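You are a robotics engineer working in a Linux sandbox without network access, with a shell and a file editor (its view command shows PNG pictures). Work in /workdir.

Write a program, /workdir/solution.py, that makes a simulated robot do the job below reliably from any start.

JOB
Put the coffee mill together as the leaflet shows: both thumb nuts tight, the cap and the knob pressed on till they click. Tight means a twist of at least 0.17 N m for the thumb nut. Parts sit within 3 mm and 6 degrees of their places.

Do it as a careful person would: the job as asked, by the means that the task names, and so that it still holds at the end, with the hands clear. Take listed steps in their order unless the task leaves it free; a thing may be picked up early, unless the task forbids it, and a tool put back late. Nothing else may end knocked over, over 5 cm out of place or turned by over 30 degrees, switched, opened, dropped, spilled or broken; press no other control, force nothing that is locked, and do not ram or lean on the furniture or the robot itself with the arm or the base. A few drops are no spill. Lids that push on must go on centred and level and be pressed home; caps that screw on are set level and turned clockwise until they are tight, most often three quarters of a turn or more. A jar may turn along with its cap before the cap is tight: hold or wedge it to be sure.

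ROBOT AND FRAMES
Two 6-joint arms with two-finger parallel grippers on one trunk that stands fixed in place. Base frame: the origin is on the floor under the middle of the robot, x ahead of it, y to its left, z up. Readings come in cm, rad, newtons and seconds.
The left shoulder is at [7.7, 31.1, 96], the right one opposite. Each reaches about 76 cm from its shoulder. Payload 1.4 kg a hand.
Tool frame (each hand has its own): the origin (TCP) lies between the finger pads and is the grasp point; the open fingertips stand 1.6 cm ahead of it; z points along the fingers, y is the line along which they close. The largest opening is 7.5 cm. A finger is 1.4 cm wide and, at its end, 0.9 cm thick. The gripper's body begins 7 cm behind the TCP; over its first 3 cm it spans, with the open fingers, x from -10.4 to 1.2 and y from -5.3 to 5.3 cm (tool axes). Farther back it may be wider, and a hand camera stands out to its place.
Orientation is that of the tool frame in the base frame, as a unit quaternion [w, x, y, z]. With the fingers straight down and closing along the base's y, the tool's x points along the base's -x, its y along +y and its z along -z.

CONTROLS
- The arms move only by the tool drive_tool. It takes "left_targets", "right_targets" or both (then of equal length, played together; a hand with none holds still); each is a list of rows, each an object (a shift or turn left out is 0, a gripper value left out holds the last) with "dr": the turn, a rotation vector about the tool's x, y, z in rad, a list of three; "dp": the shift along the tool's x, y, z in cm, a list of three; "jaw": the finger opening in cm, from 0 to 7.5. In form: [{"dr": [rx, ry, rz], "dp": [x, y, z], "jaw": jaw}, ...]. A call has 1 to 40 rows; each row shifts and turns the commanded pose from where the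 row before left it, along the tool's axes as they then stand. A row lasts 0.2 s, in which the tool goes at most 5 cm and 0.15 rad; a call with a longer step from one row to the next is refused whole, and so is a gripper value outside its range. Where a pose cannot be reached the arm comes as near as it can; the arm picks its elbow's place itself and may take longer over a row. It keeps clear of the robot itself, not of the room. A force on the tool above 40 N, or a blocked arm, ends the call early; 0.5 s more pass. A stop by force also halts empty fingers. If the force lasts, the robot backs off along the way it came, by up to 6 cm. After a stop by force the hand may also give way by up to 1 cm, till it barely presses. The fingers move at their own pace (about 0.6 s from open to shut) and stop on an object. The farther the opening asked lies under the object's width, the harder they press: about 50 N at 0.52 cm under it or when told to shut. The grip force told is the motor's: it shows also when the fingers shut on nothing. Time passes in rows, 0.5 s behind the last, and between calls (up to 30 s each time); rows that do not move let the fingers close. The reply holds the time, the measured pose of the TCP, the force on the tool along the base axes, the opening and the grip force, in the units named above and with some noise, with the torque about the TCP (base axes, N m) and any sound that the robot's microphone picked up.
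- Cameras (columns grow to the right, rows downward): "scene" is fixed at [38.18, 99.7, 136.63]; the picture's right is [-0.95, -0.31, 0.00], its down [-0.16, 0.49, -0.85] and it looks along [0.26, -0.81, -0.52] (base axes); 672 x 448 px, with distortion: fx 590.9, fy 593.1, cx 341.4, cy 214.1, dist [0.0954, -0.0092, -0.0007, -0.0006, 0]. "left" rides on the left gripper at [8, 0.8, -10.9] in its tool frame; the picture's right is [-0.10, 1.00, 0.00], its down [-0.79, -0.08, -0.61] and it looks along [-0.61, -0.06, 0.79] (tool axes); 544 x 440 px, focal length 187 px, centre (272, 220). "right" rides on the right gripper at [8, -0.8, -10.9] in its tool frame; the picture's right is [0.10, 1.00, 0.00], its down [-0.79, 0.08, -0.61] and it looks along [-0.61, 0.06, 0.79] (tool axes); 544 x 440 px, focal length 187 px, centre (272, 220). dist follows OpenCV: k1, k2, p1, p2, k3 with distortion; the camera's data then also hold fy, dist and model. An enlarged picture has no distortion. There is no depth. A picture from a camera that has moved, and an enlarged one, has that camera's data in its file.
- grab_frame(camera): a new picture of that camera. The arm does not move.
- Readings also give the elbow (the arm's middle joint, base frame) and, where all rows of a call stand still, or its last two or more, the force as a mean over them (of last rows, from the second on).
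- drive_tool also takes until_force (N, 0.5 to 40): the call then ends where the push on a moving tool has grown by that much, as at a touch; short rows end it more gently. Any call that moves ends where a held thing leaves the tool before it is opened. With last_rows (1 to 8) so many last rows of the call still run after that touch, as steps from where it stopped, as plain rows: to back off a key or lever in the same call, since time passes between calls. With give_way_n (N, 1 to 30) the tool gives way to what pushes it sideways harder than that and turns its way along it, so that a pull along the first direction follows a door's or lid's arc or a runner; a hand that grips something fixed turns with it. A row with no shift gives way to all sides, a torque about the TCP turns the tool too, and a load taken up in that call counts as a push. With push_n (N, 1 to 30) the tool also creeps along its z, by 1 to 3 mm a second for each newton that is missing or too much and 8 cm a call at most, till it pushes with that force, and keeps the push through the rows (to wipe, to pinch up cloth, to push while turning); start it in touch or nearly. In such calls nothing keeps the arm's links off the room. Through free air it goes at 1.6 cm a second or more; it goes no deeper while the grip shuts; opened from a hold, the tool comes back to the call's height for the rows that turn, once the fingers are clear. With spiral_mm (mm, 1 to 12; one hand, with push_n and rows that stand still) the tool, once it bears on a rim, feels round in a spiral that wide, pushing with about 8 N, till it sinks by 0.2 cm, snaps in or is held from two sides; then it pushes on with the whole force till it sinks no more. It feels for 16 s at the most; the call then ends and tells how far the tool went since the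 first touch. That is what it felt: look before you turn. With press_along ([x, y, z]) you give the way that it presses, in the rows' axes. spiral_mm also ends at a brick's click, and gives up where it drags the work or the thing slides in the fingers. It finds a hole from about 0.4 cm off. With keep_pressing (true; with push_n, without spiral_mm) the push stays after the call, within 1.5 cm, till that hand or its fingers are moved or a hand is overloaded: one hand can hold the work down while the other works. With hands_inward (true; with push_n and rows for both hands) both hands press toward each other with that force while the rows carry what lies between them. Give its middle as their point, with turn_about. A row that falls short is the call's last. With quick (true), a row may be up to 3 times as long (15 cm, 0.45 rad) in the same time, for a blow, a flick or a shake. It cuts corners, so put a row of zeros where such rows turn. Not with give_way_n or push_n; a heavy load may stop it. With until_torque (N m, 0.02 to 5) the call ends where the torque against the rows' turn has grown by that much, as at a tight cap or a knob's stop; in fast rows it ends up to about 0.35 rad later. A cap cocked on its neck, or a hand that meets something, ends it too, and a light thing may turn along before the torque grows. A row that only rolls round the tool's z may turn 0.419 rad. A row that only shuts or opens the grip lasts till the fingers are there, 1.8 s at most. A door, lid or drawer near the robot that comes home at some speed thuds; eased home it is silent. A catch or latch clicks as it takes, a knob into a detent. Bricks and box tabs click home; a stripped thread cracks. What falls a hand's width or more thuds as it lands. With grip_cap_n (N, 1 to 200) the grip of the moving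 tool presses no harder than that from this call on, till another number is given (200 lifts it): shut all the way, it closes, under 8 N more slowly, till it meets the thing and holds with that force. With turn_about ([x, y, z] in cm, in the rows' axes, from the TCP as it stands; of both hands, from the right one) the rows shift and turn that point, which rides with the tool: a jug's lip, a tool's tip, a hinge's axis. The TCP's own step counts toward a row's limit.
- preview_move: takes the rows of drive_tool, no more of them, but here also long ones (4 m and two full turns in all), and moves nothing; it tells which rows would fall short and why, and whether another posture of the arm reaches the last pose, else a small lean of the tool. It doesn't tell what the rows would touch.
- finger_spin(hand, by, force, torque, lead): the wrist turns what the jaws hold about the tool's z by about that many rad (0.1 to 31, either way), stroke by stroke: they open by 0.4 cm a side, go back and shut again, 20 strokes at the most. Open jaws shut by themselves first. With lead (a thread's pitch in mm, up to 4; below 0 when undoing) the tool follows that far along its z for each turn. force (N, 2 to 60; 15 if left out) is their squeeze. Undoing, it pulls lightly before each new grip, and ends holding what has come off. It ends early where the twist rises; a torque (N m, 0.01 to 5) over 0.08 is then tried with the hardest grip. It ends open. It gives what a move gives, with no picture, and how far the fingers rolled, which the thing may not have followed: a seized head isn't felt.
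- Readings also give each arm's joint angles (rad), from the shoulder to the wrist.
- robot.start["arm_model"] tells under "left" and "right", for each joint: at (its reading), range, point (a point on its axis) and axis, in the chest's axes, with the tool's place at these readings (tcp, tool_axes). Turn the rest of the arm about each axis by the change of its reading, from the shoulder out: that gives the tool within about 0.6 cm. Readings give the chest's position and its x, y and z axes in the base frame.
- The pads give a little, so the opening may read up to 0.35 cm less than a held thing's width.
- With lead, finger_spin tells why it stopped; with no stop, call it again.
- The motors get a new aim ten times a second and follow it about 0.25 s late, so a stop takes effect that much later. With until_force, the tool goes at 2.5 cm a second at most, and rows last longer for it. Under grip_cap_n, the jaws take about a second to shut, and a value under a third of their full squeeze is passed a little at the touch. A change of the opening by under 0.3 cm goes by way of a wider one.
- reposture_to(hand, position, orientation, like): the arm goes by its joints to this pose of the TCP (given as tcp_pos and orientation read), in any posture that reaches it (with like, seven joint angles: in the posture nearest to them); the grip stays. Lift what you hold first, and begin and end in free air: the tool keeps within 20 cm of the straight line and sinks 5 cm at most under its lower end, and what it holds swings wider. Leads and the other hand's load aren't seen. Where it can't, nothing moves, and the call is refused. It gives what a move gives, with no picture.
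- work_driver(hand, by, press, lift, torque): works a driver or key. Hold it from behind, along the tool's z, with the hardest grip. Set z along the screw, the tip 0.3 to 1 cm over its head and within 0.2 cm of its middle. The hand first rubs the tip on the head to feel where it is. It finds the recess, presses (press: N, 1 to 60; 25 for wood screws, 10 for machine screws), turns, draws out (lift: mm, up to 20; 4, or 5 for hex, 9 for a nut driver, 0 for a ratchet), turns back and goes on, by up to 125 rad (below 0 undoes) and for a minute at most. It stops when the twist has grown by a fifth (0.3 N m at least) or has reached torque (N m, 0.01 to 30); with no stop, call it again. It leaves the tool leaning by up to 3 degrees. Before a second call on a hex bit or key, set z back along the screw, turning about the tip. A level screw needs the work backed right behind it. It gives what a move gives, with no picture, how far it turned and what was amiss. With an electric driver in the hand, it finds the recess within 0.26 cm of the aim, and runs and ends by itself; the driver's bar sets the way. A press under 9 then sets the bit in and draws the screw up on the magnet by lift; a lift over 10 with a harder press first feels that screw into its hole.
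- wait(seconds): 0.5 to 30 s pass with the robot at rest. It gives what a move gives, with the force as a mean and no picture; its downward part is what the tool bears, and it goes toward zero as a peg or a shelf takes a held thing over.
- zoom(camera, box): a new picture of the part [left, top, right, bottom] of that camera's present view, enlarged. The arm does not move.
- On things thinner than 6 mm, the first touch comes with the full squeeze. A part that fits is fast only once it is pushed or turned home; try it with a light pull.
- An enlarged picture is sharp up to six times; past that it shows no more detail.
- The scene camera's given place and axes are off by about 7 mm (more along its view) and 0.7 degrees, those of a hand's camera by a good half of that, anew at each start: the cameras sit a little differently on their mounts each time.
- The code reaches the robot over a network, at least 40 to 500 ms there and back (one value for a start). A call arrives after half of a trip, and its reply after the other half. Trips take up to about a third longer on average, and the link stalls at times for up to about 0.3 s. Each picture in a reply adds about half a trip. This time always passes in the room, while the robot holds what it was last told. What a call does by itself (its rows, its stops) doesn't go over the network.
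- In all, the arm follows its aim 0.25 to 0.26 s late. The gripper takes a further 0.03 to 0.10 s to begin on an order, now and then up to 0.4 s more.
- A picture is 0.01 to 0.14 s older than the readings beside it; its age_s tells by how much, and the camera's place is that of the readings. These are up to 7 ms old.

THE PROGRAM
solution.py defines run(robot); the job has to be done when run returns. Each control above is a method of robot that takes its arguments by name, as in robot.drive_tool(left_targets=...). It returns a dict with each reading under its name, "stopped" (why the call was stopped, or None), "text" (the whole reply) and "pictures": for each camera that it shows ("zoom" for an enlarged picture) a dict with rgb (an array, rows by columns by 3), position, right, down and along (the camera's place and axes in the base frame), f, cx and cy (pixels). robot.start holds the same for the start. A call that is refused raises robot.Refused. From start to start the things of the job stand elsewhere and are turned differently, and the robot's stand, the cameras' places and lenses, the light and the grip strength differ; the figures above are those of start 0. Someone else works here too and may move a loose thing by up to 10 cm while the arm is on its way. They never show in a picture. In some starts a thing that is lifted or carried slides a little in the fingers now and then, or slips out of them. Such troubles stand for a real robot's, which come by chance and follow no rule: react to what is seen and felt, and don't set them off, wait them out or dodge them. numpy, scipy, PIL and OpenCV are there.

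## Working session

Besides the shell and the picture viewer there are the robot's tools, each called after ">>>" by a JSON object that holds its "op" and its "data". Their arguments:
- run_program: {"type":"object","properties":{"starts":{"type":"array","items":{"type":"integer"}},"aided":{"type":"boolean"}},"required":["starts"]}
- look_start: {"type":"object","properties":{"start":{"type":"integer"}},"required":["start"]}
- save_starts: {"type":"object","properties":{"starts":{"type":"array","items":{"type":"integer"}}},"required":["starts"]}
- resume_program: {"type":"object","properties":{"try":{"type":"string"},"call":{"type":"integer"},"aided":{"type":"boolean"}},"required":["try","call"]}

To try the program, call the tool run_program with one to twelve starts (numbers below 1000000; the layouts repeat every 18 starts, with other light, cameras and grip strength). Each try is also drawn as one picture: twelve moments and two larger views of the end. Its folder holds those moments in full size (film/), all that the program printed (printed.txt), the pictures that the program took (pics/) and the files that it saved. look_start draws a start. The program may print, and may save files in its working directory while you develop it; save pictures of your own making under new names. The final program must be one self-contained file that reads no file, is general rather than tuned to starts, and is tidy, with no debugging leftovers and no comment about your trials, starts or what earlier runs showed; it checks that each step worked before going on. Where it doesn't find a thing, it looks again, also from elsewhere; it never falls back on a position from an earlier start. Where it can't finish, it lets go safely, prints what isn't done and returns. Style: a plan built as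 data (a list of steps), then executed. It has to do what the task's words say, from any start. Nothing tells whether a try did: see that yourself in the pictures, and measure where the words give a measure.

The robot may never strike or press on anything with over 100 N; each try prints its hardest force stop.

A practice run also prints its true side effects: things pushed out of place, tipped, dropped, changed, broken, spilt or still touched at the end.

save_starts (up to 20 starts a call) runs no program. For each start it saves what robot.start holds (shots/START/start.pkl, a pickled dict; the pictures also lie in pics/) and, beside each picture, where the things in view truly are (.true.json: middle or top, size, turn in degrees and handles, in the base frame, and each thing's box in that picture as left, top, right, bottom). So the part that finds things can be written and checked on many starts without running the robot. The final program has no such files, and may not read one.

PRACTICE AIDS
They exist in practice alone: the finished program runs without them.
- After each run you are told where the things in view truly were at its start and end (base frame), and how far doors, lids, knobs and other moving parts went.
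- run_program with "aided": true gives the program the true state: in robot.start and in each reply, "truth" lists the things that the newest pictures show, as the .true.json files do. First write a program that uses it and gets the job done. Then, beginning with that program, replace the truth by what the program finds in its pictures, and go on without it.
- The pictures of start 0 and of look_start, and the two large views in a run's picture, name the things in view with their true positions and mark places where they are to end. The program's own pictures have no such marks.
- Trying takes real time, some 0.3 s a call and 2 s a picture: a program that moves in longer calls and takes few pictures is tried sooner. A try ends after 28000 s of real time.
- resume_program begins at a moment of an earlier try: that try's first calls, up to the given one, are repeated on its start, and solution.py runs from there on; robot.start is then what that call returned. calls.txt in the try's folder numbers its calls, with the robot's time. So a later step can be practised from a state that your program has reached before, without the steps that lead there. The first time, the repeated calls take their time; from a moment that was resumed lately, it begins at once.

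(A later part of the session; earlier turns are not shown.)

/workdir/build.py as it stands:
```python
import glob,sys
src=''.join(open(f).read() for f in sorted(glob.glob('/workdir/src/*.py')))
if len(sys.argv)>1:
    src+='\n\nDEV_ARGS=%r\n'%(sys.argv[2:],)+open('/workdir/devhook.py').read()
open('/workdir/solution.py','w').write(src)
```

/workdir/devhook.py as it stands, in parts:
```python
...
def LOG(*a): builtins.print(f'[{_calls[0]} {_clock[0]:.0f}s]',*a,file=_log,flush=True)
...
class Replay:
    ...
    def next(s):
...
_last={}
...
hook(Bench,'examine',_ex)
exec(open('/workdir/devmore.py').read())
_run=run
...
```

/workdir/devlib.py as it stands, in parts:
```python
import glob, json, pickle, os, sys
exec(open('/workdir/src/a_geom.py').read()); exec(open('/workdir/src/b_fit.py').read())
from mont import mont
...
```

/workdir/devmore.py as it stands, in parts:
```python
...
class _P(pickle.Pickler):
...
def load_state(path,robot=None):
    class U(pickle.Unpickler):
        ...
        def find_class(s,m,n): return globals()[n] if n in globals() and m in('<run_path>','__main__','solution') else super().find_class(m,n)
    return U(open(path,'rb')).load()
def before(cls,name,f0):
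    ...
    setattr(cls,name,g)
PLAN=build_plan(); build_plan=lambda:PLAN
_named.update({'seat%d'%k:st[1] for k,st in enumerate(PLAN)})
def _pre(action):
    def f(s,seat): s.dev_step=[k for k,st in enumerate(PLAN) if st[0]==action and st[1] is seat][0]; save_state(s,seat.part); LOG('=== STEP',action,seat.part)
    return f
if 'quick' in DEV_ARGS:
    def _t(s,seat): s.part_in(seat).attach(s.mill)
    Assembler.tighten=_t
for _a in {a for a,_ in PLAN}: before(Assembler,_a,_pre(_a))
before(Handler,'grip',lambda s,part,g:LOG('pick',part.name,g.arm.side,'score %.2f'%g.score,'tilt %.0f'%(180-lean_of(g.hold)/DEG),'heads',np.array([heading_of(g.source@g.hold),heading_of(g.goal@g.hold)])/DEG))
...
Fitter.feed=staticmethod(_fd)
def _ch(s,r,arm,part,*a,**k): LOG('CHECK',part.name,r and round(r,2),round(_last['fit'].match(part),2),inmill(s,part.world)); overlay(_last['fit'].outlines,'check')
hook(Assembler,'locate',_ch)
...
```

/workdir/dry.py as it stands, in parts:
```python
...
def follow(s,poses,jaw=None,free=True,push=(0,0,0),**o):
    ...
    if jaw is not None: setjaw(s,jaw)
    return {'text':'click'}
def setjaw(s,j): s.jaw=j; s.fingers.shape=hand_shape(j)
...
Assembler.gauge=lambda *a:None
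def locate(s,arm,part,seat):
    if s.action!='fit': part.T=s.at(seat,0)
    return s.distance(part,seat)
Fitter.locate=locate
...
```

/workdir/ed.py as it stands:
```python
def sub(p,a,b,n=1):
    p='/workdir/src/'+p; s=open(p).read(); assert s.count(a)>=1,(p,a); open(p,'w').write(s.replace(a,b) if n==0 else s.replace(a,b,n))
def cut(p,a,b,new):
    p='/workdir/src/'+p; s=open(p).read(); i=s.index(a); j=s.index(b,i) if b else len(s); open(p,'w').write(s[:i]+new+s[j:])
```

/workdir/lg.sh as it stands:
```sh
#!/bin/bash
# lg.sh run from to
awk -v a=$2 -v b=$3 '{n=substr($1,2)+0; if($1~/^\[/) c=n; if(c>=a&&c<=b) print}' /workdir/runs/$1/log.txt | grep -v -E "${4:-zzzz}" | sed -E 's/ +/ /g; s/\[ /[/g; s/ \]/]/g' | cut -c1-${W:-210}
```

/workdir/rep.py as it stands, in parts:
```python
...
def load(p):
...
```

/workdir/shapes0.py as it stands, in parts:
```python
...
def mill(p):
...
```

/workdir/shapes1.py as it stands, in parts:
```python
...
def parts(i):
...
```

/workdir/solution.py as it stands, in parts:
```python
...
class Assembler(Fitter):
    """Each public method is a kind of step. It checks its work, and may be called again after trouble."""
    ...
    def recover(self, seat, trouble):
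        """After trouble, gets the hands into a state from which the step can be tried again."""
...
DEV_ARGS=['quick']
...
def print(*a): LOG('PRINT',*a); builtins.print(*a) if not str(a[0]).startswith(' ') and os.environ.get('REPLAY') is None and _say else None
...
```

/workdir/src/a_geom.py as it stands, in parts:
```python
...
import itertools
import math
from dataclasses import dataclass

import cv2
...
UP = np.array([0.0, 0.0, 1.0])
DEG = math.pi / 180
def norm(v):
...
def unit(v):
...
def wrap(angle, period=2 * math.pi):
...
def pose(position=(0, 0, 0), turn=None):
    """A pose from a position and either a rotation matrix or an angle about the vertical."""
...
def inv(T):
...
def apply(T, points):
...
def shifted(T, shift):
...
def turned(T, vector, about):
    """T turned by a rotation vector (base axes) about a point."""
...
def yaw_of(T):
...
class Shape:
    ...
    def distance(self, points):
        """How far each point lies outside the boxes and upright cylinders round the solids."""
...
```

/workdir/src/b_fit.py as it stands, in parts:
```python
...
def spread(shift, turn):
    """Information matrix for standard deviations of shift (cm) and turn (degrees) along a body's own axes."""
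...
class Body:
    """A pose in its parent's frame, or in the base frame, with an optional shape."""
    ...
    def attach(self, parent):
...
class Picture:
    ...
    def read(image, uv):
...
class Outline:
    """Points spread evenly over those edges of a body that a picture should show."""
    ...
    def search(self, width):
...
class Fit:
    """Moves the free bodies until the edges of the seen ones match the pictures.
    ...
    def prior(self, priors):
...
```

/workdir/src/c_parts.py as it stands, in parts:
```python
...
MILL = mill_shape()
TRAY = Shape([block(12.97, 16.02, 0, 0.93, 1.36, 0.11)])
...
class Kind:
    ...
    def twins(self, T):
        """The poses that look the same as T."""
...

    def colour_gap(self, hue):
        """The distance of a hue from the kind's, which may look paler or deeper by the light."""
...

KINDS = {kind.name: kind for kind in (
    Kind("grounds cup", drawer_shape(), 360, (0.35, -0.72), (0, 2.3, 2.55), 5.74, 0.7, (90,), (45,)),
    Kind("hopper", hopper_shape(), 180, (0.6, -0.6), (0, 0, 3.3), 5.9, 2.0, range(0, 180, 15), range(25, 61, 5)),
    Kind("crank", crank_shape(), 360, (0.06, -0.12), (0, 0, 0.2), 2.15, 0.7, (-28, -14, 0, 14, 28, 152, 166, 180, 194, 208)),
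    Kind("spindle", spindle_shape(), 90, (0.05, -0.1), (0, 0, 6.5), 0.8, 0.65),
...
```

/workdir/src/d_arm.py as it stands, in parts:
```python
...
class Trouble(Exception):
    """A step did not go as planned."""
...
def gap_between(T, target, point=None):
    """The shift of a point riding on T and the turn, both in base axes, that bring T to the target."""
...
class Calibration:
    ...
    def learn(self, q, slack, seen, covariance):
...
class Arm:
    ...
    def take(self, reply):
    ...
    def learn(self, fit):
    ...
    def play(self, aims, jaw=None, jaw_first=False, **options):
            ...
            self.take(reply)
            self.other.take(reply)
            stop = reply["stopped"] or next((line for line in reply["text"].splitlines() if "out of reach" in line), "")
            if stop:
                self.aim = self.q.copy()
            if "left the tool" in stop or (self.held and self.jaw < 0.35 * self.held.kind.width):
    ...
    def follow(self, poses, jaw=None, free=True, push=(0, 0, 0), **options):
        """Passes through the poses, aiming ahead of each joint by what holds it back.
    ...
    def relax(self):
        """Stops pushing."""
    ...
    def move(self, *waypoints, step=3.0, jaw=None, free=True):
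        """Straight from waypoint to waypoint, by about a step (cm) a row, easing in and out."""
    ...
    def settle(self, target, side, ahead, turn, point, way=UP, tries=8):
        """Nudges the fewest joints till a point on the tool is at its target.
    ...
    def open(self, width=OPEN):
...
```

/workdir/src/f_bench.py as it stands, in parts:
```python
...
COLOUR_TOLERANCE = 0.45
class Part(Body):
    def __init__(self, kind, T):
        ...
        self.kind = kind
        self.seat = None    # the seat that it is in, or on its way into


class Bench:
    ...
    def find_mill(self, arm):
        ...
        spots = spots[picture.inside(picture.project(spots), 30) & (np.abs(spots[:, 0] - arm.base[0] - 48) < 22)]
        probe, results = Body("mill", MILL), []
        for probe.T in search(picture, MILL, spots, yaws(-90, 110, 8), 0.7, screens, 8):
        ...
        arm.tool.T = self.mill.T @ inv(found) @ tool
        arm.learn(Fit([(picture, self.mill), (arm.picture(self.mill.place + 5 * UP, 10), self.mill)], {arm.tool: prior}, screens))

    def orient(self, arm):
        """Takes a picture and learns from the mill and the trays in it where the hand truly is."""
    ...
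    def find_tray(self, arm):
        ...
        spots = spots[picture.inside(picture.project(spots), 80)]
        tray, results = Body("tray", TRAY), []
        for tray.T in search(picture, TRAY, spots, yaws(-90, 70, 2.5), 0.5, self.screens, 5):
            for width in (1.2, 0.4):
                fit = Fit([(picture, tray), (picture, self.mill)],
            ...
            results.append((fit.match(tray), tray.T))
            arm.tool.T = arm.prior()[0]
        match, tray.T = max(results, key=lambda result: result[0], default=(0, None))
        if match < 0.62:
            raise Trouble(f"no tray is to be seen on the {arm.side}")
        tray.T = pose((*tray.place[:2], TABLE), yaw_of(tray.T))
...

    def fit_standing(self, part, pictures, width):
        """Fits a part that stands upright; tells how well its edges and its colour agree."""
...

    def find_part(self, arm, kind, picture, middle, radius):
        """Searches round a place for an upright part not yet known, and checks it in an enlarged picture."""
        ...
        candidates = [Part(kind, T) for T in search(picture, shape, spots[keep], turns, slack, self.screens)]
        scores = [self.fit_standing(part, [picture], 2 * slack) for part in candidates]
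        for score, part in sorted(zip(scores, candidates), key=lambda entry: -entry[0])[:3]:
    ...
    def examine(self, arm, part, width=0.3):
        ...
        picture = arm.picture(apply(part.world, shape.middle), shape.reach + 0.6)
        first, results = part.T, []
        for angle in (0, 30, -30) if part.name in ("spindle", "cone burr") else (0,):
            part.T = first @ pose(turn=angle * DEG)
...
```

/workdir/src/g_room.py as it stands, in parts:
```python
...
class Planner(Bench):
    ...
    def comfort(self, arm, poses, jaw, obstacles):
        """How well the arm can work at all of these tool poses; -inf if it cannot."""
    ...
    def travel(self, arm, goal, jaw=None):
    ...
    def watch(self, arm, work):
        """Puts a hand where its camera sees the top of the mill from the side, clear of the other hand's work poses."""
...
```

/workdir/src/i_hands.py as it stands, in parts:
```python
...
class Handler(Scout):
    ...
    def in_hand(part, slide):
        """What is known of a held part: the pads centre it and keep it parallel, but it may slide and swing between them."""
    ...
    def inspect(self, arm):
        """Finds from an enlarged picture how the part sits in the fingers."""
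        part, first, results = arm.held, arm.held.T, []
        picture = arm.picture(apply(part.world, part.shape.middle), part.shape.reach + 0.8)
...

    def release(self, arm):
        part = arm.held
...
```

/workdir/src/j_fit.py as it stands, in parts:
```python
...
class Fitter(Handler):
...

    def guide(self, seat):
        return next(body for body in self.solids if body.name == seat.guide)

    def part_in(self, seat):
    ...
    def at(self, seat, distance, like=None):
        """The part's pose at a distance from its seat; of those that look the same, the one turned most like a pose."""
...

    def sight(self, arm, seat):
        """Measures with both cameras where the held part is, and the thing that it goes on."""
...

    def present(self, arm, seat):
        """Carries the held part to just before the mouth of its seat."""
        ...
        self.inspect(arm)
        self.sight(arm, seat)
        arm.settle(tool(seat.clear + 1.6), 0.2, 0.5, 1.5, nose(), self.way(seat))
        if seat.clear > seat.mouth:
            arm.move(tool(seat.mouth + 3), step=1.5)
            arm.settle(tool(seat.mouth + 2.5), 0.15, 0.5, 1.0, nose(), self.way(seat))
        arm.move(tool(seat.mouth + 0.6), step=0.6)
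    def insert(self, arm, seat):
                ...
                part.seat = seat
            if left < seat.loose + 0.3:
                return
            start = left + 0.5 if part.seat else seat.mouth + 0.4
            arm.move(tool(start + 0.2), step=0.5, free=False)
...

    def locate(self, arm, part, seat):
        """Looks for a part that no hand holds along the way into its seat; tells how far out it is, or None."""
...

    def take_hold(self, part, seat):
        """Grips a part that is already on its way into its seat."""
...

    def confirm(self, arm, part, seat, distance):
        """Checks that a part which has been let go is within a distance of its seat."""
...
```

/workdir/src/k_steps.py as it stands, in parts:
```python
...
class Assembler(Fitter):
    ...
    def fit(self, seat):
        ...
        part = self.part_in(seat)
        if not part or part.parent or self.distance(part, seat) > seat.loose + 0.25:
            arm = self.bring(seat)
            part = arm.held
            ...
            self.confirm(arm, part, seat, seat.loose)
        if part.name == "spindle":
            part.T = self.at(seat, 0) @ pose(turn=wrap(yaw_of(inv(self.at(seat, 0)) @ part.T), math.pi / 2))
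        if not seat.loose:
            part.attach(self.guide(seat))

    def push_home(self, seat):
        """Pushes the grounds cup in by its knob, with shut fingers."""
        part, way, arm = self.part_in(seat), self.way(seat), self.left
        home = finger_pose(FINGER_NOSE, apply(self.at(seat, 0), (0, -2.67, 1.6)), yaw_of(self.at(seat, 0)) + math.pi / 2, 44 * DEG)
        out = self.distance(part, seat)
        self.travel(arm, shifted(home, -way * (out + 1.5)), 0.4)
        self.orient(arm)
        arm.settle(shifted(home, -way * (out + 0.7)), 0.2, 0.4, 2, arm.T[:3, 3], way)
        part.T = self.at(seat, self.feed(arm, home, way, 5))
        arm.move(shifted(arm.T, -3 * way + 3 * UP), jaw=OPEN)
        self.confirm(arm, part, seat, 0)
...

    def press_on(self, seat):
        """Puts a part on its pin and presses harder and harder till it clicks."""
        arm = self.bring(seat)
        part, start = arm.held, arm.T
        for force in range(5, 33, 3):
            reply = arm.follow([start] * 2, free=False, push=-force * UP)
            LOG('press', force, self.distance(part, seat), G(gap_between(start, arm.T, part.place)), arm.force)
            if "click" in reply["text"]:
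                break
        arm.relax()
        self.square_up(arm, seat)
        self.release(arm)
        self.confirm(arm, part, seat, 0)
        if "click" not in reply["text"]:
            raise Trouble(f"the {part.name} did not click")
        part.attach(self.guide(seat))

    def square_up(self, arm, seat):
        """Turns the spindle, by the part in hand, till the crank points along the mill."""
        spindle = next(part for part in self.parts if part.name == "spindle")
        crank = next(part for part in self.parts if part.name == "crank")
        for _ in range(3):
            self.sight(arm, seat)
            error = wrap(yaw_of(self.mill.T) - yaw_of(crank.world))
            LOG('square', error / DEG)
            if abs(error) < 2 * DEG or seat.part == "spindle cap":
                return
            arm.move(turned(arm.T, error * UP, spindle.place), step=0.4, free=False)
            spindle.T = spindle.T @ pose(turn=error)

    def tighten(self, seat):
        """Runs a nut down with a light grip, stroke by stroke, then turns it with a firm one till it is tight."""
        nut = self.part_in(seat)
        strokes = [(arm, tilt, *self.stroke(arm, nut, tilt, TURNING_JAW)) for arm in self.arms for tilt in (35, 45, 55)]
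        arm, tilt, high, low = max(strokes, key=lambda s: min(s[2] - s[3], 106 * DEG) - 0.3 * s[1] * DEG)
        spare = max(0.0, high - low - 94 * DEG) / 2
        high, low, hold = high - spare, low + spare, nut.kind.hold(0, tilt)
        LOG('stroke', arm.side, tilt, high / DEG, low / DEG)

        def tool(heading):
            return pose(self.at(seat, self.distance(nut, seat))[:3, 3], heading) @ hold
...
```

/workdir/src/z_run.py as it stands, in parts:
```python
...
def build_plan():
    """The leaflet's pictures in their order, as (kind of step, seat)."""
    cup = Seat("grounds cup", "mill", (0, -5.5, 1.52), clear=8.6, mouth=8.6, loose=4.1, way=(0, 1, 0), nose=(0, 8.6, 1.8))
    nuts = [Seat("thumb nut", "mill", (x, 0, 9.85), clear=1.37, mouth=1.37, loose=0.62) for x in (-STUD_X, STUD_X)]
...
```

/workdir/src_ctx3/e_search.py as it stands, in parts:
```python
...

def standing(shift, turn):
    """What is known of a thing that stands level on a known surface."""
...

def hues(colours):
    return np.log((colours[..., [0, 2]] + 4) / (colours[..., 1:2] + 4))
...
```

```bash
cd /workdir; W=200 ./lg.sh 021_start15 437 450 "route" | head -30; ls runs/021_start15/ov | grep -E "^04(4|5)"; grep -H -E "inspect" runs/021_*/log.txt | grep -E "inhand \[ *0\.[5-9]" | cut -c1-150; python mont.py v/a.png 2 0.9 runs/021_start15/ov/0441_examine_crank.jpg runs/021_start15/ov/0449_inspect.jpg
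```

```text
[437 724s] CHECK setting ring 0.04 0.59 [0.16 0.13 16.55 1.38 0.73 117.74]
[437 724s] STATE crank 437
[437 724s] === STEP fit crank
[437 724s] pick crank left score 1.43 tilt 40 heads [-51.22 -52.16]
[438 734s] play right 22 at [29.93 -42. 99.92] lag [-0.22 0.54 -0.71 0.5 -0.32 -0.33] sag [-0.01 -0.18 0.16 -0.16 -0.06 -0.07] F [0. 0.3 -1.4] jaw 7.47
[439 740s] play left 20 at [43.31 -18.6 82.17] lag [0.23 0.64 -0.27 0.34 0.36 0.67] sag [-0.1 -0.1 0.18 -0.2 -0.06 -0.05] F [-2.2 3.6 1.] jaw 7.47
[440 740s] learn left surprise [0.08 -0.24 -0.08] [0.08 0.01 -0.22] rest 0.0 {'tray': 0.82}
[441 740s] examine crank 0.76 [45.43 -21.23 75.53] -79.0 hue [0.03 -0.12]
[442 743s] play left 3 at [44.43 -19.89 79.11] lag [-0.18 0.81 -0.33 -0.36 0. 0.33] sag [-0.1 -0.12 0.2 -0.21 -0.06 -0.03] F [-1.8 2.9 0.7] jaw 4.8
[443 745s] play left 4 at [44.89 -20.73 77.5] lag [0.11 0.55 0.29 -0.13 -0.26 -0.52] sag [-0.09 -0.11 0.22 -0.2 -0.08 -0.03] F [-1.6 0.8 0.3] jaw 4.8
[444 746s] play left 1 at [44.9 -20.77 77.38] lag [0.04 0.51 0.77 -0.21 0.38 -0.12] sag [-0.1 -0.13 0.25 -0.23 -0.07 -0.04] F [1.6 0.2 -1.2] jaw 4.8
[445 747s] play left 1 at [44.92 -20.36 77.16] lag [-0.05 0.55 0.56 0.41 0.27 0.55] sag [-0.1 -0.13 0.25 -0.23 -0.07 -0.04] F [-0.1 -0.4 0.3] jaw 4.8
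[446 748s] play left 1 at [44.92 -20.38 77.15] lag [0.01 0.53 0.55 -0.67 -0.41 0.44] sag [-0.1 -0.13 0.25 -0.23 -0.07 -0.04] F [0. 1. 0.7] jaw 4.8
[446 748s] settle True 3 [-0.03 -0.18 0.07 -0.31 -0.26 -0.03]
[447 750s] play left 0 at [44.67 -20.54 77.1] lag [-0.06 0.49 0.54 -0.7 0.18 0.26] sag [-0.1 -0.13 0.25 -0.23 -0.07 -0.04] F [-1. 0.8 0.6] jaw 2.08
[448 752s] play left 3 at [44.5 -20.26 78.5] lag [-0.03 -1. -1.17 0.59 0.15 0.28] sag [-0.1 -0.13 0.25 -0.23 -0.07 -0.04] F [-0.3 0.1 -1.1] jaw 2.08
[449 752s] inspect 0.7404740587840082 inhand [0.72 -0.03 -0.03 2.75 0.99 -22.01]
[450 759s] play left 18 at [52.28 5.82 97.36] lag [-0.28 -1.19 0.89 -0.99 -0.59 -0.46] sag [-0.1 -0.15 0.22 -0.22 -0.07 -0.04] F [1.9 -2.2 -0.3] jaw 2.08
0441_examine_crank.jpg
0449_inspect.jpg
0455_inspect.jpg
0458_sight.jpg
runs/021_start12/log.txt:[470 655s]   inspect 0.7942785694522827 inhand [ 0.52 -0.02 -0.03 -2.33 -0.16  0.22]
runs/021_start12/log.txt:[501 697s]   inspect 0.7416295740030665 inhand [  0.55  -0.01  -0.04   0.9    0.46 -24.62]
runs/021_start12/log.txt:[507 708s]   inspect 0.7633097721430155 inhand [  0.64  -0.    -0.08   0.75   0.78 -24.37]
runs/021_start15/log.txt:[215 362s]   inspect 0.6231027346679189 inhand [ 0.54 -0.    0.18  3.16 -0.57  0.62]
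runs/021_start15/log.txt:[449 752s]   inspect 0.7404740587840082 inhand [  0.72  -0.03  -0.03   2.75   0.99 -22.01]
runs/021_start15/log.txt:[455 763s]   inspect 0.7137322095310643 inhand [  0.78  -0.01  -0.01   0.01  -1.38 -22.13]
```

View /workdir/v/a.png

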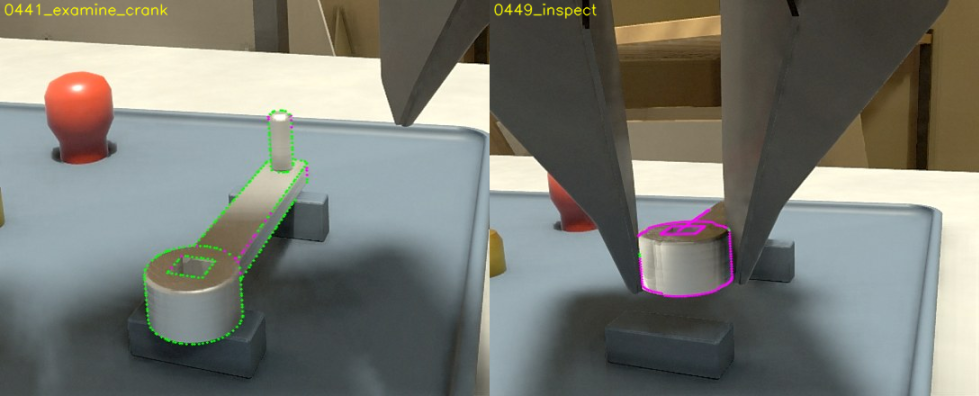

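```bash
cd /workdir; cp -r src src_ctx5; cat > /tmp/e1.py <<'EOF'
exec(open('/workdir/ed.py').read())
# --- parts
sub('c_parts.py','(0, 2.3, 2.55), 5.74','(0, 2.55, 2.65), 5.74')
sub('c_parts.py','(-28, -14, 0, 14, 28, 152, 166, 180, 194, 208)','(-22, -11, 0, 11, 22, 158, 169, 180, 191, 202)')
sub('z_run.py','(0, -5.5, 1.52), clear=8.6, mouth=8.6, loose=4.1','(0, -5.5, 1.46), clear=8.6, mouth=8.6, loose=4.0')
# --- best_of
open('/workdir/src/b_fit.py','a').write('''

def best_of(body, starts, attempt, riders=()):
    """Tries a fit from each first pose of a body, and leaves it and the riders as the best one has them.

    attempt gives a score and a fit; so does this.
    """
    bodies, results = [body, *riders], []
    first = [rider.T for rider in riders]
    for start in starts:
        for each, T in zip(bodies, [start] + first):
            each.T = T
        results.append((*attempt(), [each.T for each in bodies]))
    score, fit, poses = max(results, key=lambda result: result[0], default=(0.0, None, [body.T] + first))
    for each, T in zip(bodies, poses):
        each.T = T
    return score, fit
''')
cut('f_bench.py','        probe, results = Body("mill", MILL), []','        arm.learn(Fit([(picture, self.mill), (arm.picture(self.mill.place + 5','''        probe = Body("mill", MILL)

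        def attempt():
            priors = {arm.tool: prior, probe: (probe.T, spread([5, 5, 0.01], [0.01, 0.01, 10]))}
            for width in (1.6, 0.5):
                fit = Fit([(picture, probe)], priors, screens, width)
            return fit.match(probe), fit

        if best_of(probe, search(picture, MILL, spots, yaws(-90, 110, 8), 0.7, screens, 8), attempt, [arm.tool])[0] < 0.62:
            arm.tool.T = prior[0]
            raise Trouble("the mill is not to be seen")
        self.mill = self.mill or Body("mill", MILL, pose(probe.place, yaw_of(probe.T)))
        arm.tool.T = self.mill.T @ inv(probe.T) @ arm.T
''')
cut('f_bench.py','        tray, results = Body("tray", TRAY), []','            raise Trouble(f"no tray is','''        tray = Body("tray", TRAY)

        def attempt():
            arm.tool.T = arm.prior()[0]
            for width in (1.2, 0.4):
                fit = Fit([(picture, tray), (picture, self.mill)],
                          {arm.tool: arm.prior(), tray: (tray.T, spread([2, 2, 0.01], [0.01, 0.01, 5]))}, self.screens, width)
            arm.tool.T = arm.prior()[0]
            return fit.match(tray), fit

        if best_of(tray, search(picture, TRAY, spots, yaws(-90, 70, 2.5), 0.5, self.screens, 5), attempt)[0] < 0.62:
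''')
sub('f_bench.py','''            arm.tool.T = arm.prior()[0]
            for width in (1.2, 0.4):''','''            for width in (1.2, 0.4):''')
cut('f_bench.py','    def fit_standing(','    def find_part(','''    def fit_standing(self, part, picture, width):
        """Fits a part that stands upright; tells how well its edges and its colour agree."""
        information = spread([0.6, 0.6, width / 6], [0.1, 0.1, 10 if part.kind.period else 0.01])
        fit = Fit([(picture, part)], {part: (part.T, information)}, self.screens, width)
        return fit.match(part) - max(0.0, colour_gap(picture, part, self.screens) - COLOUR_TOLERANCE), fit

''')
sub('f_bench.py','self.fit_standing(part, [picture], 2 * slack) for','self.fit_standing(part, picture, 2 * slack)[0] for')
cut('f_bench.py','        first, results = part.T, []\n        for angle in (0, 30, -30)',None,'''        first, angles = part.T, (0, 30, -30) if part.name in ("spindle", "cone burr") else (0,)
        score, _ = best_of(part, [first @ pose(turn=angle * DEG) for angle in angles], lambda: self.fit_standing(part, picture, width))
        part.T = min(part.kind.twins(part.T), key=lambda twin: abs(wrap(yaw_of(twin) - yaw_of(first))))
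        return score
''')
cut('e_search.py','def standing(','def hues(','')
cut('i_hands.py','        part, first, results = arm.held, arm.held.T, []','    def release(','''        part, first = arm.held, arm.held.T
        picture = arm.picture(apply(part.world, part.shape.middle), part.shape.reach + 0.8)
        down = unit(-arm.T[2, :3] * (1, 0, 1))
        ahead, grip = np.cross((0, 1, 0), down), apply(first, part.kind.grip)

        def attempt():
            moved = part.T is not first
            fit = Fit([(picture, part)], {part: self.in_hand(part, 0.25)}, self.screens, 0.35)
            return fit.match(part) - 0.03 * moved, fit

        slides = [0 * down, 0.45 * down, 0.9 * down, 0.6 * ahead, -0.6 * ahead]
        starts = [shifted(turned(first, (0, swing * DEG, 0), grip), slide) for slide in slides for swing in (0, 12, -12)]
        return best_of(part, [first] + starts[1:], attempt)[0]

''')
cut('j_fit.py','    def sight(','    def present(','''    def measure(self, part, seat, pictures, starts, prior, width):
        """Fits a part, the thing that it goes on and both hands to pictures, from the best of several first poses."""
        guide = self.guide(seat)
        marks = [part, self.mill] + [body for body in self.parts
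                                     if body is not part and guide is not self.mill and guide in (body, body.parent)]
        priors = {hand.tool: hand.prior() for hand in self.arms}
        if guide is not self.mill:
            priors[guide] = guide.T, spread(0.05, [1, 1, 3])

        def attempt():
            fit = Fit(list(itertools.product(pictures, marks)), {**priors, part: prior()}, self.screens, width)
            return fit.match(part), fit

        match, fit = best_of(part, starts, attempt, list(priors))
        for hand in self.arms:
            hand.learn(fit)
        return match

    def sight(self, arm, seat):
        """Measures with both cameras where the held part is, and the thing that it goes on."""
        part = arm.held
        point = apply(part.world, seat.nose) + self.way(seat) * np.clip(self.distance(part, seat) - seat.mouth - 1, -1, 1)
        radius = max(3.2, 1.1 * part.shape.reach * (part.name != "spindle"))
        if part.name == "crank":
            point = apply(part.world, part.shape.middle)
        pictures = [arm.picture()] + [hand.picture(point, radius + 1.5 * (hand is not arm)) for hand in self.arms]
        return self.measure(part, seat, pictures, part.kind.swung(part.T), lambda: self.in_hand(part, 0.15), 0.45)

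    def straighten(self):
        """Takes the spindle to stand upright in its bearing, as it does when a hand leads it there."""
        spindle = self.mounted("spindle")
        spindle.T = pose(spindle.T[:3, 3] * UP, yaw_of(spindle.T))

''')
sub('j_fit.py','''    def guide(self, seat):
        return next(body for body in self.solids if body.name == seat.guide)
''','''    def mounted(self, name):
        return next(body for body in self.solids if body.name == name)

    def guide(self, seat):
        return self.mounted(seat.guide)
''')
sub('c_parts.py','''    def colour_gap(self, hue):''','''    def swung(self, T):
        """T and, for the crank, whose far end moves much with a small turn, the poses turned a little from it."""
        return [T @ pose(turn=angle * DEG) for angle in ((0, 4, -4, 8, -8) if self.name == "crank" else (0,))]

    def colour_gap(self, hue):''')
sub('j_fit.py','''            self.sight(arm, seat)
            way = self.way(seat)
''','''            self.sight(arm, seat)
            if part.seat and seat.guide == "spindle":
                self.straighten()
            way = self.way(seat)
''')
sub('j_fit.py','''            if left < seat.loose + 0.3:
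                return
''','''            if left < seat.loose + 0.3 or (attempt > 1 and left < seat.mouth - 1.5 and seat.guide == "spindle"):
                return
''')
cut('j_fit.py','    def locate(','    def take_hold(','''    def locate(self, arm, part, seat, far):
        """Looks along the way into a seat, out to a distance, for a part that no hand holds; tells if it is there."""
        way, shape, like = self.way(seat), part.shape, part.world
        middle = apply(self.at(seat, far / 2, like), shape.middle)
        self.orient(arm)
        pictures = [hand.picture(middle, shape.reach + far / 2 + 0.5) for hand in self.arms]
        distances = np.arange(0, far, 0.08)
        part.attach(None)
        part.T = self.at(seat, far / 2, like)
        outlines = [outline for picture in pictures if len(outline := Outline(picture, part, self.screens)) > 10]
        scores = sum(len(outline) * outline.scores(np.outer(far / 2 - distances, way), 0.1) for outline in outlines)
        starts = [T for distance in {0.0, seat.loose, distances[np.argmax(scores)]} for T in part.kind.swung(self.at(seat, distance, like))]
        return self.measure(part, seat, [arm.picture()] + pictures, starts, lambda: (part.T, spread(0.15, 3)), 0.35) > 0.45

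''')
cut('j_fit.py','    def confirm(',None,'''    def within(self, part, seat, distance):
        return self.distance(part, seat) < 1.2 * distance + 0.33

    def confirm(self, arm, part, seat, distance):
        """Checks that a part which has been let go is within a distance of its seat, from elsewhere if need be."""
        first = part.world
        far = float(np.clip(self.distance(part, seat), seat.loose, seat.clear)) + 0.6
        for again, hand in enumerate((arm, arm, arm.other)):
            part.T = first
            if again:
                self.watch(hand, [])
            if self.locate(hand, part, seat, seat.clear if again == 2 else far):
                break
        else:
            self.parts.remove(part)
            raise Trouble(f"the {part.name} is not to be seen in its place")
        part.seat = seat
        if not self.within(part, seat, distance):
            raise Trouble(f"the {part.name} is {self.distance(part, seat) - distance:.1f} cm short of its place")
''')
# --- steps
sub('k_steps.py','''        if not part or part.parent or self.distance(part, seat) > seat.loose + 0.25:
''','''        if not part or any(arm.held for arm in self.arms) or not self.within(part, seat, seat.loose):
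''')
sub('k_steps.py','''        if part.name == "spindle":
            part.T = self.at(seat, 0) @ pose(turn=wrap(yaw_of(inv(self.at(seat, 0)) @ part.T), math.pi / 2))
        if not seat.loose:
            part.attach(self.guide(seat))
''','''        if part.name == "spindle":
            part.T = self.at(seat, 0) @ pose(turn=wrap(yaw_of(inv(self.at(seat, 0)) @ part.T), math.pi / 2))
        if not seat.loose:
            part.attach(self.guide(seat))
''')
sub('k_steps.py','''        part, way, arm = self.part_in(seat), self.way(seat), self.left
''','''        self.fit(seat)
        part, way = self.part_in(seat), self.way(seat)
''')
sub('k_steps.py','''        out = self.distance(part, seat)
        self.travel(arm, shifted(home, -way * (out + 1.5)), 0.4)
        self.orient(arm)
        arm.settle(shifted(home, -way * (out + 0.7)), 0.2, 0.4, 2, arm.T[:3, 3], way)
''','''        out = self.distance(part, seat)
        arm = max(self.arms, key=lambda hand: self.comfort(hand, [home, shifted(home, -way * (out + 2))], 0.4, []))
        self.travel(arm, shifted(home, -way * (out + 2)), 0.4)
        self.orient(arm)
        arm.settle(shifted(home, -way * (out + 1)), 0.2, 0.4, 2, arm.T[:3, 3], way)
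''')
cut('k_steps.py','    def press_on(','    def tighten(','''    def press_on(self, seat):
        """Puts a part on its pin and presses harder and harder till it clicks."""
        part = self.part_in(seat)
        if not (part and part.clicked):
            arm = self.bring(seat)
            part, start = arm.held, arm.T
            for force in range(6, 25, 3):
                arm.follow([start] * 2, free=False, push=-force * UP)
                LOG('press', force, self.distance(part, seat), G(gap_between(start, arm.T, part.place)), arm.force)
                if part.clicked:
                    break
            arm.relax()
            if not part.clicked:
                raise Trouble(f"the {part.name} did not click")
        for arm in self.arms:
            if arm.held:
                self.square_up(arm, seat)
                self.release(arm)
        self.confirm(self.nearest_arm(part), part, seat, 0)
        part.attach(self.guide(seat))

    def nearest_arm(self, part):
        return min(self.arms, key=lambda arm: norm(arm.T[:3, 3] - part.place))

    def square_up(self, arm, seat):
        """Leads the spindle, by the part in hand, till it stands upright and the crank points along the mill."""
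        spindle, crank = self.mounted("spindle"), self.mounted("crank")
        for _ in range(4):
            self.sight(arm, seat)
            error = wrap(yaw_of(self.mill.T) - yaw_of(crank.world)) * (seat.part != "spindle cap")
            aside = apply(self.mill.T, UP * 18) - apply(spindle.world, UP * 12)
            aside[2] = 0
            LOG('square', error / DEG, aside)
            if abs(error) < 1.5 * DEG and norm(aside) < 0.12:
                return
            arm.move(shifted(turned(arm.T, error * UP, apply(spindle.world, UP * 12)), aside), step=0.4, free=False)
            self.straighten()
            spindle.T = spindle.T @ pose(turn=error)

''')
sub('k_steps.py','''        nut = self.part_in(seat)
''','''        self.fit(seat)
        nut = self.part_in(seat)
''')
sub('f_bench.py','''        self.seat = None    # the seat that it is in, or on its way into
''','''        self.seat = None    # the seat that it is in, or on its way into
        self.clicked = False
''')
sub('d_arm.py','''            self.other.take(reply)
''','''            self.other.take(reply)
            if self.held and self.held.seat and re.search(r"heard:.*(snap|click)", reply["text"]):
                self.held.clicked = True
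''')
sub('a_geom.py','import math\n','import math\nimport re\n')
EOF
python /tmp/e1.py; grep -h "heard" runs/0[12]*/log.txt | sed -E 's/^\[[0-9]+ [0-9]+s\] +//' | sort | uniq -c | sort -rn | head -20
```

```text
      1 TEXT ['heard: snap'] None
```

```bash
cd /workdir; cat > /tmp/e2.py <<'EOF'
exec(open('/workdir/ed.py').read())
sub('j_fit.py','''        part.attach(None)
        part.T = self.at(seat, far / 2, like)''','''        part.T = self.at(seat, far / 2, like)''')
s=open('/workdir/dry.py').read()
s=s.replace('''def locate(s,arm,part,seat):
    if s.action!='fit': part.T=s.at(seat,0)
    return s.distance(part,seat)''','''def locate(s,arm,part,seat,far):
    if s.action!='fit': part.T=s.at(seat,0)
    return True''').replace("    return {'text':'click'}","    if s.held and s.held.seat: s.held.clicked=True\n    return {'text':'click'}")
open('/workdir/dry.py','w').write(s)
s=open('/workdir/devmore.py').read()
s=s.replace("LOG('CHECK',part.name,r and round(r,2),","LOG('CHECK',part.name,r,round(s.distance(part,a[0]),2),")
s=s.replace("PLAN=build_plan();","""_best=best_of
def best_of(*a,**k):
    r=_best(*a,**k); _last['fit']=r[1] or _last.get('fit'); return r
Part.clicked=False
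PLAN=build_plan();""")
s=s.replace("""def _pre(action):
    def f(s,seat): s.dev_step""","""def _pre(action):
    def f(s,seat):
        if sys._getframe(2).f_code.co_name not in ('execute','experiment'): return
        s.dev_step""")
s=s.replace("    return U(open(path,'rb')).load()","    b=U(open(path,'rb')).load()\n    return b")
open('/workdir/devmore.py','w').write(s)
EOF
python /tmp/e2.py; export OMP_NUM_THREADS=1; time (seq 0 17 | STEPS=13,14 xargs -P2 -n1 python dry.py 2>&1 | cut -c1-200)
```

```text
1 ok rows 110 gap 13.4 cpu 3 crank:l35(1.3)
0 ok rows 106 gap 13.1 cpu 3 crank:l35(1.3)
2 ok rows 107 gap 15.0 cpu 3 crank:l45(0.9)
3 ok rows 104 gap 14.1 cpu 3 crank:l35(1.3)
4 ok rows 104 gap 13.4 cpu 3 crank:l30(1.4)
5 ok rows 105 gap 14.6 cpu 3 crank:l40(1.2)
6 ok rows 98 gap 13.1 cpu 3 crank:r45(1.0)
7 ok rows 110 gap 11.2 cpu 3 crank:l45(0.9)
8 ok rows 106 gap 11.2 cpu 3 crank:l40(1.2)
9 ok rows 107 gap 12.1 cpu 3 crank:l30(1.3)
11 ok rows 107 gap 13.7 cpu 3 crank:l40(1.1)
10 ok rows 106 gap 13.7 cpu 3 crank:l30(1.3)
13 ok rows 107 gap 13.2 cpu 3 crank:l35(1.2)
12 ok rows 104 gap 13.7 cpu 3 crank:l30(1.3)
14 ok rows 93 gap 14.3 cpu 3 crank:r50(1.0)
15 ok rows 109 gap 8.1 cpu 3 crank:l40(1.4)
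16 ok rows 107 gap 8.6 cpu 3 crank:l40(1.3)
17 ok rows 106 gap 13.8 cpu 3 crank:l30(1.3)
real	0m31.950s
user	1m1.586s
sys	0m1.063s
```

```bash
cd /workdir; cat > /tmp/e3.py <<'EOF'
s=open('/workdir/devmore.py').read()
s=s.replace("for _a in {a for a,_ in PLAN}:","""if 'soft' in DEV_ARGS:
    _tight=Assembler.tighten
    def _t(s,seat):
        try: _tight(s,seat)
        except Exception as e:
            LOG(traceback.format_exc()); print('soft: tighten failed: '+str(e)[:80]); s.recover(seat,e)
    Assembler.tighten=_t
for _a in {a for a,_ in PLAN}:""")
open('/workdir/devmore.py','w').write(s)
EOF
python /tmp/e3.py; python build.py dev soft; python -c "import ast;ast.parse(open('solution.py').read())"
```

```text
(no output)
```

>>> {"op": "run_program", "data": {"starts": [19,22,26,31]}}

```text
start 19: the program ran to its end; ended at 1326 s after 947 calls; force stops 1, the hardest at 40 N; side effects: mill spring on the floor; mill ring on the floor; mill hopper on the floor; mill cone broken; picture: runs/022_start19/film.png
truly, at the start (base frame, cm): coffee mill middle [54.9, 15.1, 79.6], turned -83.0 degrees; grounds cup middle [46.3, 46.3, 76.6], turned -88.0 degrees; mill spindle middle [65.2, 33.5, 81.4], turned -88.0 degrees; cone burr middle [55.7, 33.2, 76.3], turned -88.0 degrees; coil spring middle [57.3, 42.2, 75.7], turned -88.0 degrees; ring burr middle [45.7, 32.7, 76.0], turned -88.0 degrees; bean hopper middle [64.0, -13.4, 77.2], turned -84.0 degrees; hopper cover middle [53.5, -9.4, 75.5], turned -84.0 degrees; setting ring middle [45.2, -26.6, 75.1], turned -84.0 degrees; mill crank middle [44.2, -16.9, 76.8], turned -84.0 degrees; thumb nut middle [63.6, 49.0, 75.3], turned -88.0 degrees; thumb nut middle [63.8, 42.5,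 75.3], turned -88.0 degrees; spindle cap middle [54.3, -16.9, 75.3], turned -84.0 degrees; crank knob middle [55.0, -23.9, 76.3], turned -84.0 degrees; duster middle [47.4, 62.4, 74.7]; burr tray middle [53.9, 40.1, 75.1], turned -88.0 degrees
truly, at the end (base frame, cm): coffee mill middle [74.9, 46.1, 80.5], turned -40.0 degrees; grounds cup middle [53.6, -20.3, 76.4], turned -6.0 degrees; mill spindle middle [86.6, -10.3, 74.7], turned 16.0 degrees; cone burr middle [144.3, 881.0, -5998.7], turned -10.0 degrees; bean hopper middle [-127.9, 105.6, 2.7], turned 165.0 degrees; hopper cover middle [88.8, -12.2, 75.8], turned 87.0 degrees; setting ring middle [82.1, -13.3, 74.6], turned -165.0 degrees; mill crank middle [57.9, -22.5, 75.7], turned 97.0 degrees; thumb nut middle [76.0, 38.1, 80.5], turned -40.0 degrees; thumb nut middle [67.0, 46.1, 80.5], turned 140.0 degrees; spindle cap middle [69.9, -68.4, 51.2], turned -66.0 degrees; crank knob middle [49.9, 3.7, 75.4], turned -61.0 degrees; burr tray middle [52.3, 40.1, 75.1], turned -89.0 degrees; duster middle [47.4, 62.4, 74.7]; crank tray middle [54.4, -16.4, 74.9], turned -84.0 degrees
fit thumb nut: the thumb nut does not go in
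press_on crank knob: the right arm stopped: stopped in row 1 (right hand): the force on the tool passed its limit at 40 N (the readings are from after the stop); the commanded pose is now the measured one
press_on crank knob: the crank knob did not click
press_on crank knob: the crank knob did not click
press_on crank knob: the crank knob did not click
press_on crank knob: the crank knob did not click
Not done: press_on crank knob

start 22: the program ran to its end; ended at 1349 s after 814 calls; force stops 0; side effects: none; picture: runs/022_start22/film.png
truly, at the start (base frame, cm): coffee mill middle [52.1, 9.3, 79.6], turned -81.0 degrees; grounds cup middle [41.0, 43.4, 76.6], turned -85.0 degrees; mill spindle middle [60.6, 31.7, 81.4], turned -85.0 degrees; cone burr middle [51.1, 30.8, 76.3], turned -85.0 degrees; coil spring middle [52.3, 39.9, 75.7], turned -85.0 degrees; ring burr middle [41.1, 29.9, 76.0], turned -85.0 degrees; bean hopper middle [59.8, -13.0, 77.2], turned -87.0 degrees; hopper cover middle [49.6, -8.5, 75.5], turned -87.0 degrees; setting ring middle [40.5, -25.3, 75.1], turned -87.0 degrees; mill crank middle [40.0, -15.6, 76.8], turned -87.0 degrees; thumb nut middle [58.1, 47.0, 75.3], turned -85.0 degrees; thumb nut middle [58.7, 40.5, 75.3], turned -85.0 degrees; spindle cap middle [50.0, -16.0, 75.3], turned -87.0 degrees; crank knob middle [50.4, -23.0, 76.3], turned -87.0 degrees; duster middle [42.4, 62.4, 74.7]; burr tray middle [49.0, 37.6, 75.1], turned -85.0 degrees
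truly, at the end (base frame, cm): coffee mill middle [52.1, 9.3, 79.6], turned -81.0 degrees; grounds cup middle [49.6, 8.9, 77.5], turned -81.0 degrees; bean hopper middle [52.2, 9.2, 86.2], turned -81.0 degrees; hopper cover middle [52.2, 9.2, 89.4], turned -59.0 degrees; setting ring middle [52.2, 9.2, 91.1], turned -44.0 degrees; mill crank middle [52.8, 5.6, 92.9], turned -81.0 degrees; thumb nut middle [51.2, 15.2, 84.7], turned 164.0 degrees; thumb nut middle [53.1, 3.4, 84.7], turned -106.0 degrees; spindle cap middle [52.3, 9.1, 93.8], turned -57.0 degrees; crank knob middle [53.4, 1.9, 94.0], turned -76.0 degrees; burr tray middle [49.0, 37.6, 75.1], turned -85.0 degrees; duster middle [42.4, 62.4, 74.7]; crank tray middle [50.0, -15.5, 74.9], turned -87.0 degrees
fit ring burr: the ring burr is not where it was
The mill is put together.

start 26: the program ran to its end; ended at 1307 s after 831 calls; force stops 0; side effects: none; picture: runs/022_start26/film.png
truly, at the start (base frame, cm): coffee mill middle [52.8, 3.4, 79.6], turned -98.0 degrees; grounds cup middle [47.2, 38.2, 76.6], turned -81.0 degrees; mill spindle middle [67.5, 27.8, 81.4], turned -81.0 degrees; cone burr middle [58.1, 26.3, 76.3], turned -81.0 degrees; coil spring middle [58.6, 35.5, 75.7], turned -81.0 degrees; ring burr middle [48.2, 24.7, 76.0], turned -81.0 degrees; bean hopper middle [63.6, -19.3, 77.2], turned -89.0 degrees; hopper cover middle [53.5, -14.4, 75.5], turned -89.0 degrees; setting ring middle [43.7, -30.7, 75.1], turned -89.0 degrees; mill crank middle [43.6, -21.0, 76.8], turned -89.0 degrees; thumb nut middle [64.0, 42.9, 75.3], turned -81.0 degrees; thumb nut middle [65.0, 36.5, 75.3], turned -81.0 degrees; spindle cap middle [53.6, -21.9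, 75.3], turned -89.0 degrees; crank knob middle [53.7, -28.9, 76.3], turned -89.0 degrees; duster middle [47.4, 57.4, 74.7]; burr tray middle [55.5, 32.9, 75.1], turned -81.0 degrees
truly, at the end (base frame, cm): coffee mill middle [52.8, 3.5, 79.6], turned -98.0 degrees; grounds cup middle [50.3, 3.7, 77.5], turned -98.0 degrees; bean hopper middle [52.9, 3.4, 86.2], turned -98.0 degrees; hopper cover middle [52.8, 3.3, 89.4], turned -70.0 degrees; setting ring middle [52.8, 3.2, 91.1], turned -36.0 degrees; mill crank middle [52.3, -0.4, 92.9], turned -98.0 degrees; thumb nut middle [53.6, 9.4, 84.7], turned 162.0 degrees; thumb nut middle [52.0, -2.5, 84.7], turned -92.0 degrees; spindle cap middle [52.8, 3.1, 93.8], turned -67.0 degrees; crank knob middle [51.8, -4.1, 94.0], turned -52.0 degrees; duster middle [47.4, 57.4, 74.7]; burr tray middle [55.5, 32.9, 75.1], turned -81.0 degrees; crank tray middle [53.6, -21.4, 74.9], turned -89.0 degrees
The mill is put together.

start 31: the program ran to its end; ended at 472 s after 336 calls; force stops 0; side effects: none; picture: runs/022_start31/film.png
truly, at the start (base frame, cm): coffee mill middle [50.8, 14.5, 79.6], turned -90.0 degrees; grounds cup middle [43.2, 46.6, 76.6], turned -90.0 degrees; mill spindle middle [61.6, 33.1, 81.4], turned -90.0 degrees; cone burr middle [52.1, 33.1, 76.3], turned -90.0 degrees; coil spring middle [54.1, 42.1, 75.7], turned -90.0 degrees; ring burr middle [42.1, 33.0, 76.0], turned -90.0 degrees; bean hopper middle [60.2, -16.3, 77.2], turned -92.0 degrees; hopper cover middle [50.4, -11.0, 75.5], turned -92.0 degrees; setting ring middle [39.8, -26.8, 75.1], turned -92.0 degrees; mill crank middle [40.2, -17.1, 76.8], turned -92.0 degrees; thumb nut middle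 [60.5, 48.6, 75.3], turned -90.0 degrees; thumb nut middle [60.6, 42.1, 75.3], turned -90.0 degrees; spindle cap middle [50.1, -18.5, 75.3], turned -92.0 degrees; crank knob middle [49.9, -25.5, 76.3], turned -92.0 degrees; duster middle [42.4, 62.4, 74.7]; burr tray middle [50.6, 40.1, 75.1], turned -90.0 degrees
truly, at the end (base frame, cm): coffee mill middle [50.8, 14.5, 79.6], turned -90.0 degrees; grounds cup middle [48.3, 14.4, 77.5], turned -90.0 degrees; mill spindle middle [50.8, 14.4, 87.0], turned -81.0 degrees; cone burr middle [50.8, 14.4, 84.0], turned -81.0 degrees; coil spring middle [50.8, 14.4, 87.0], turned -128.0 degrees; ring burr middle [50.8, 14.5, 83.4], turned -90.0 degrees; bean hopper middle [59.3, -15.4, 77.2], turned -92.0 degrees; hopper cover middle [50.4, -11.0, 75.5], turned -92.0 degrees; setting ring middle [39.8, -26.8, 75.1], turned -92.0 degrees; mill crank middle [40.2, -17.1, 76.8], turned -92.0 degrees; thumb nut middle [60.5, 48.6, 75.3], turned -90.0 degrees; thumb nut middle [60.6, 42.1, 75.3], turned -90.0 degrees; spindle cap middle [50.1, -18.5, 75.3], turned -92.0 degrees; crank knob middle [49.9, -25.5, 76.3], turned -92.0 degrees; burr tray middle [50.6, 40.1, 75.1], turned -90.0 degrees; duster middle [42.4, 62.4, 74.7]
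fit hopper: the part slipped out of the right hand
fit hopper: the part slipped out of the right hand
fit hopper: the part slipped out of the right hand
fit hopper: the part slipped out of the right hand
fit hopper: the part slipped out of the right hand
Not done: fit hopper, fit thumb nut, tighten thumb nut, fit thumb nut, tighten thumb nut, fit hopper cover, fit setting ring, fit crank, press_on spindle cap, press_on crank knob
```

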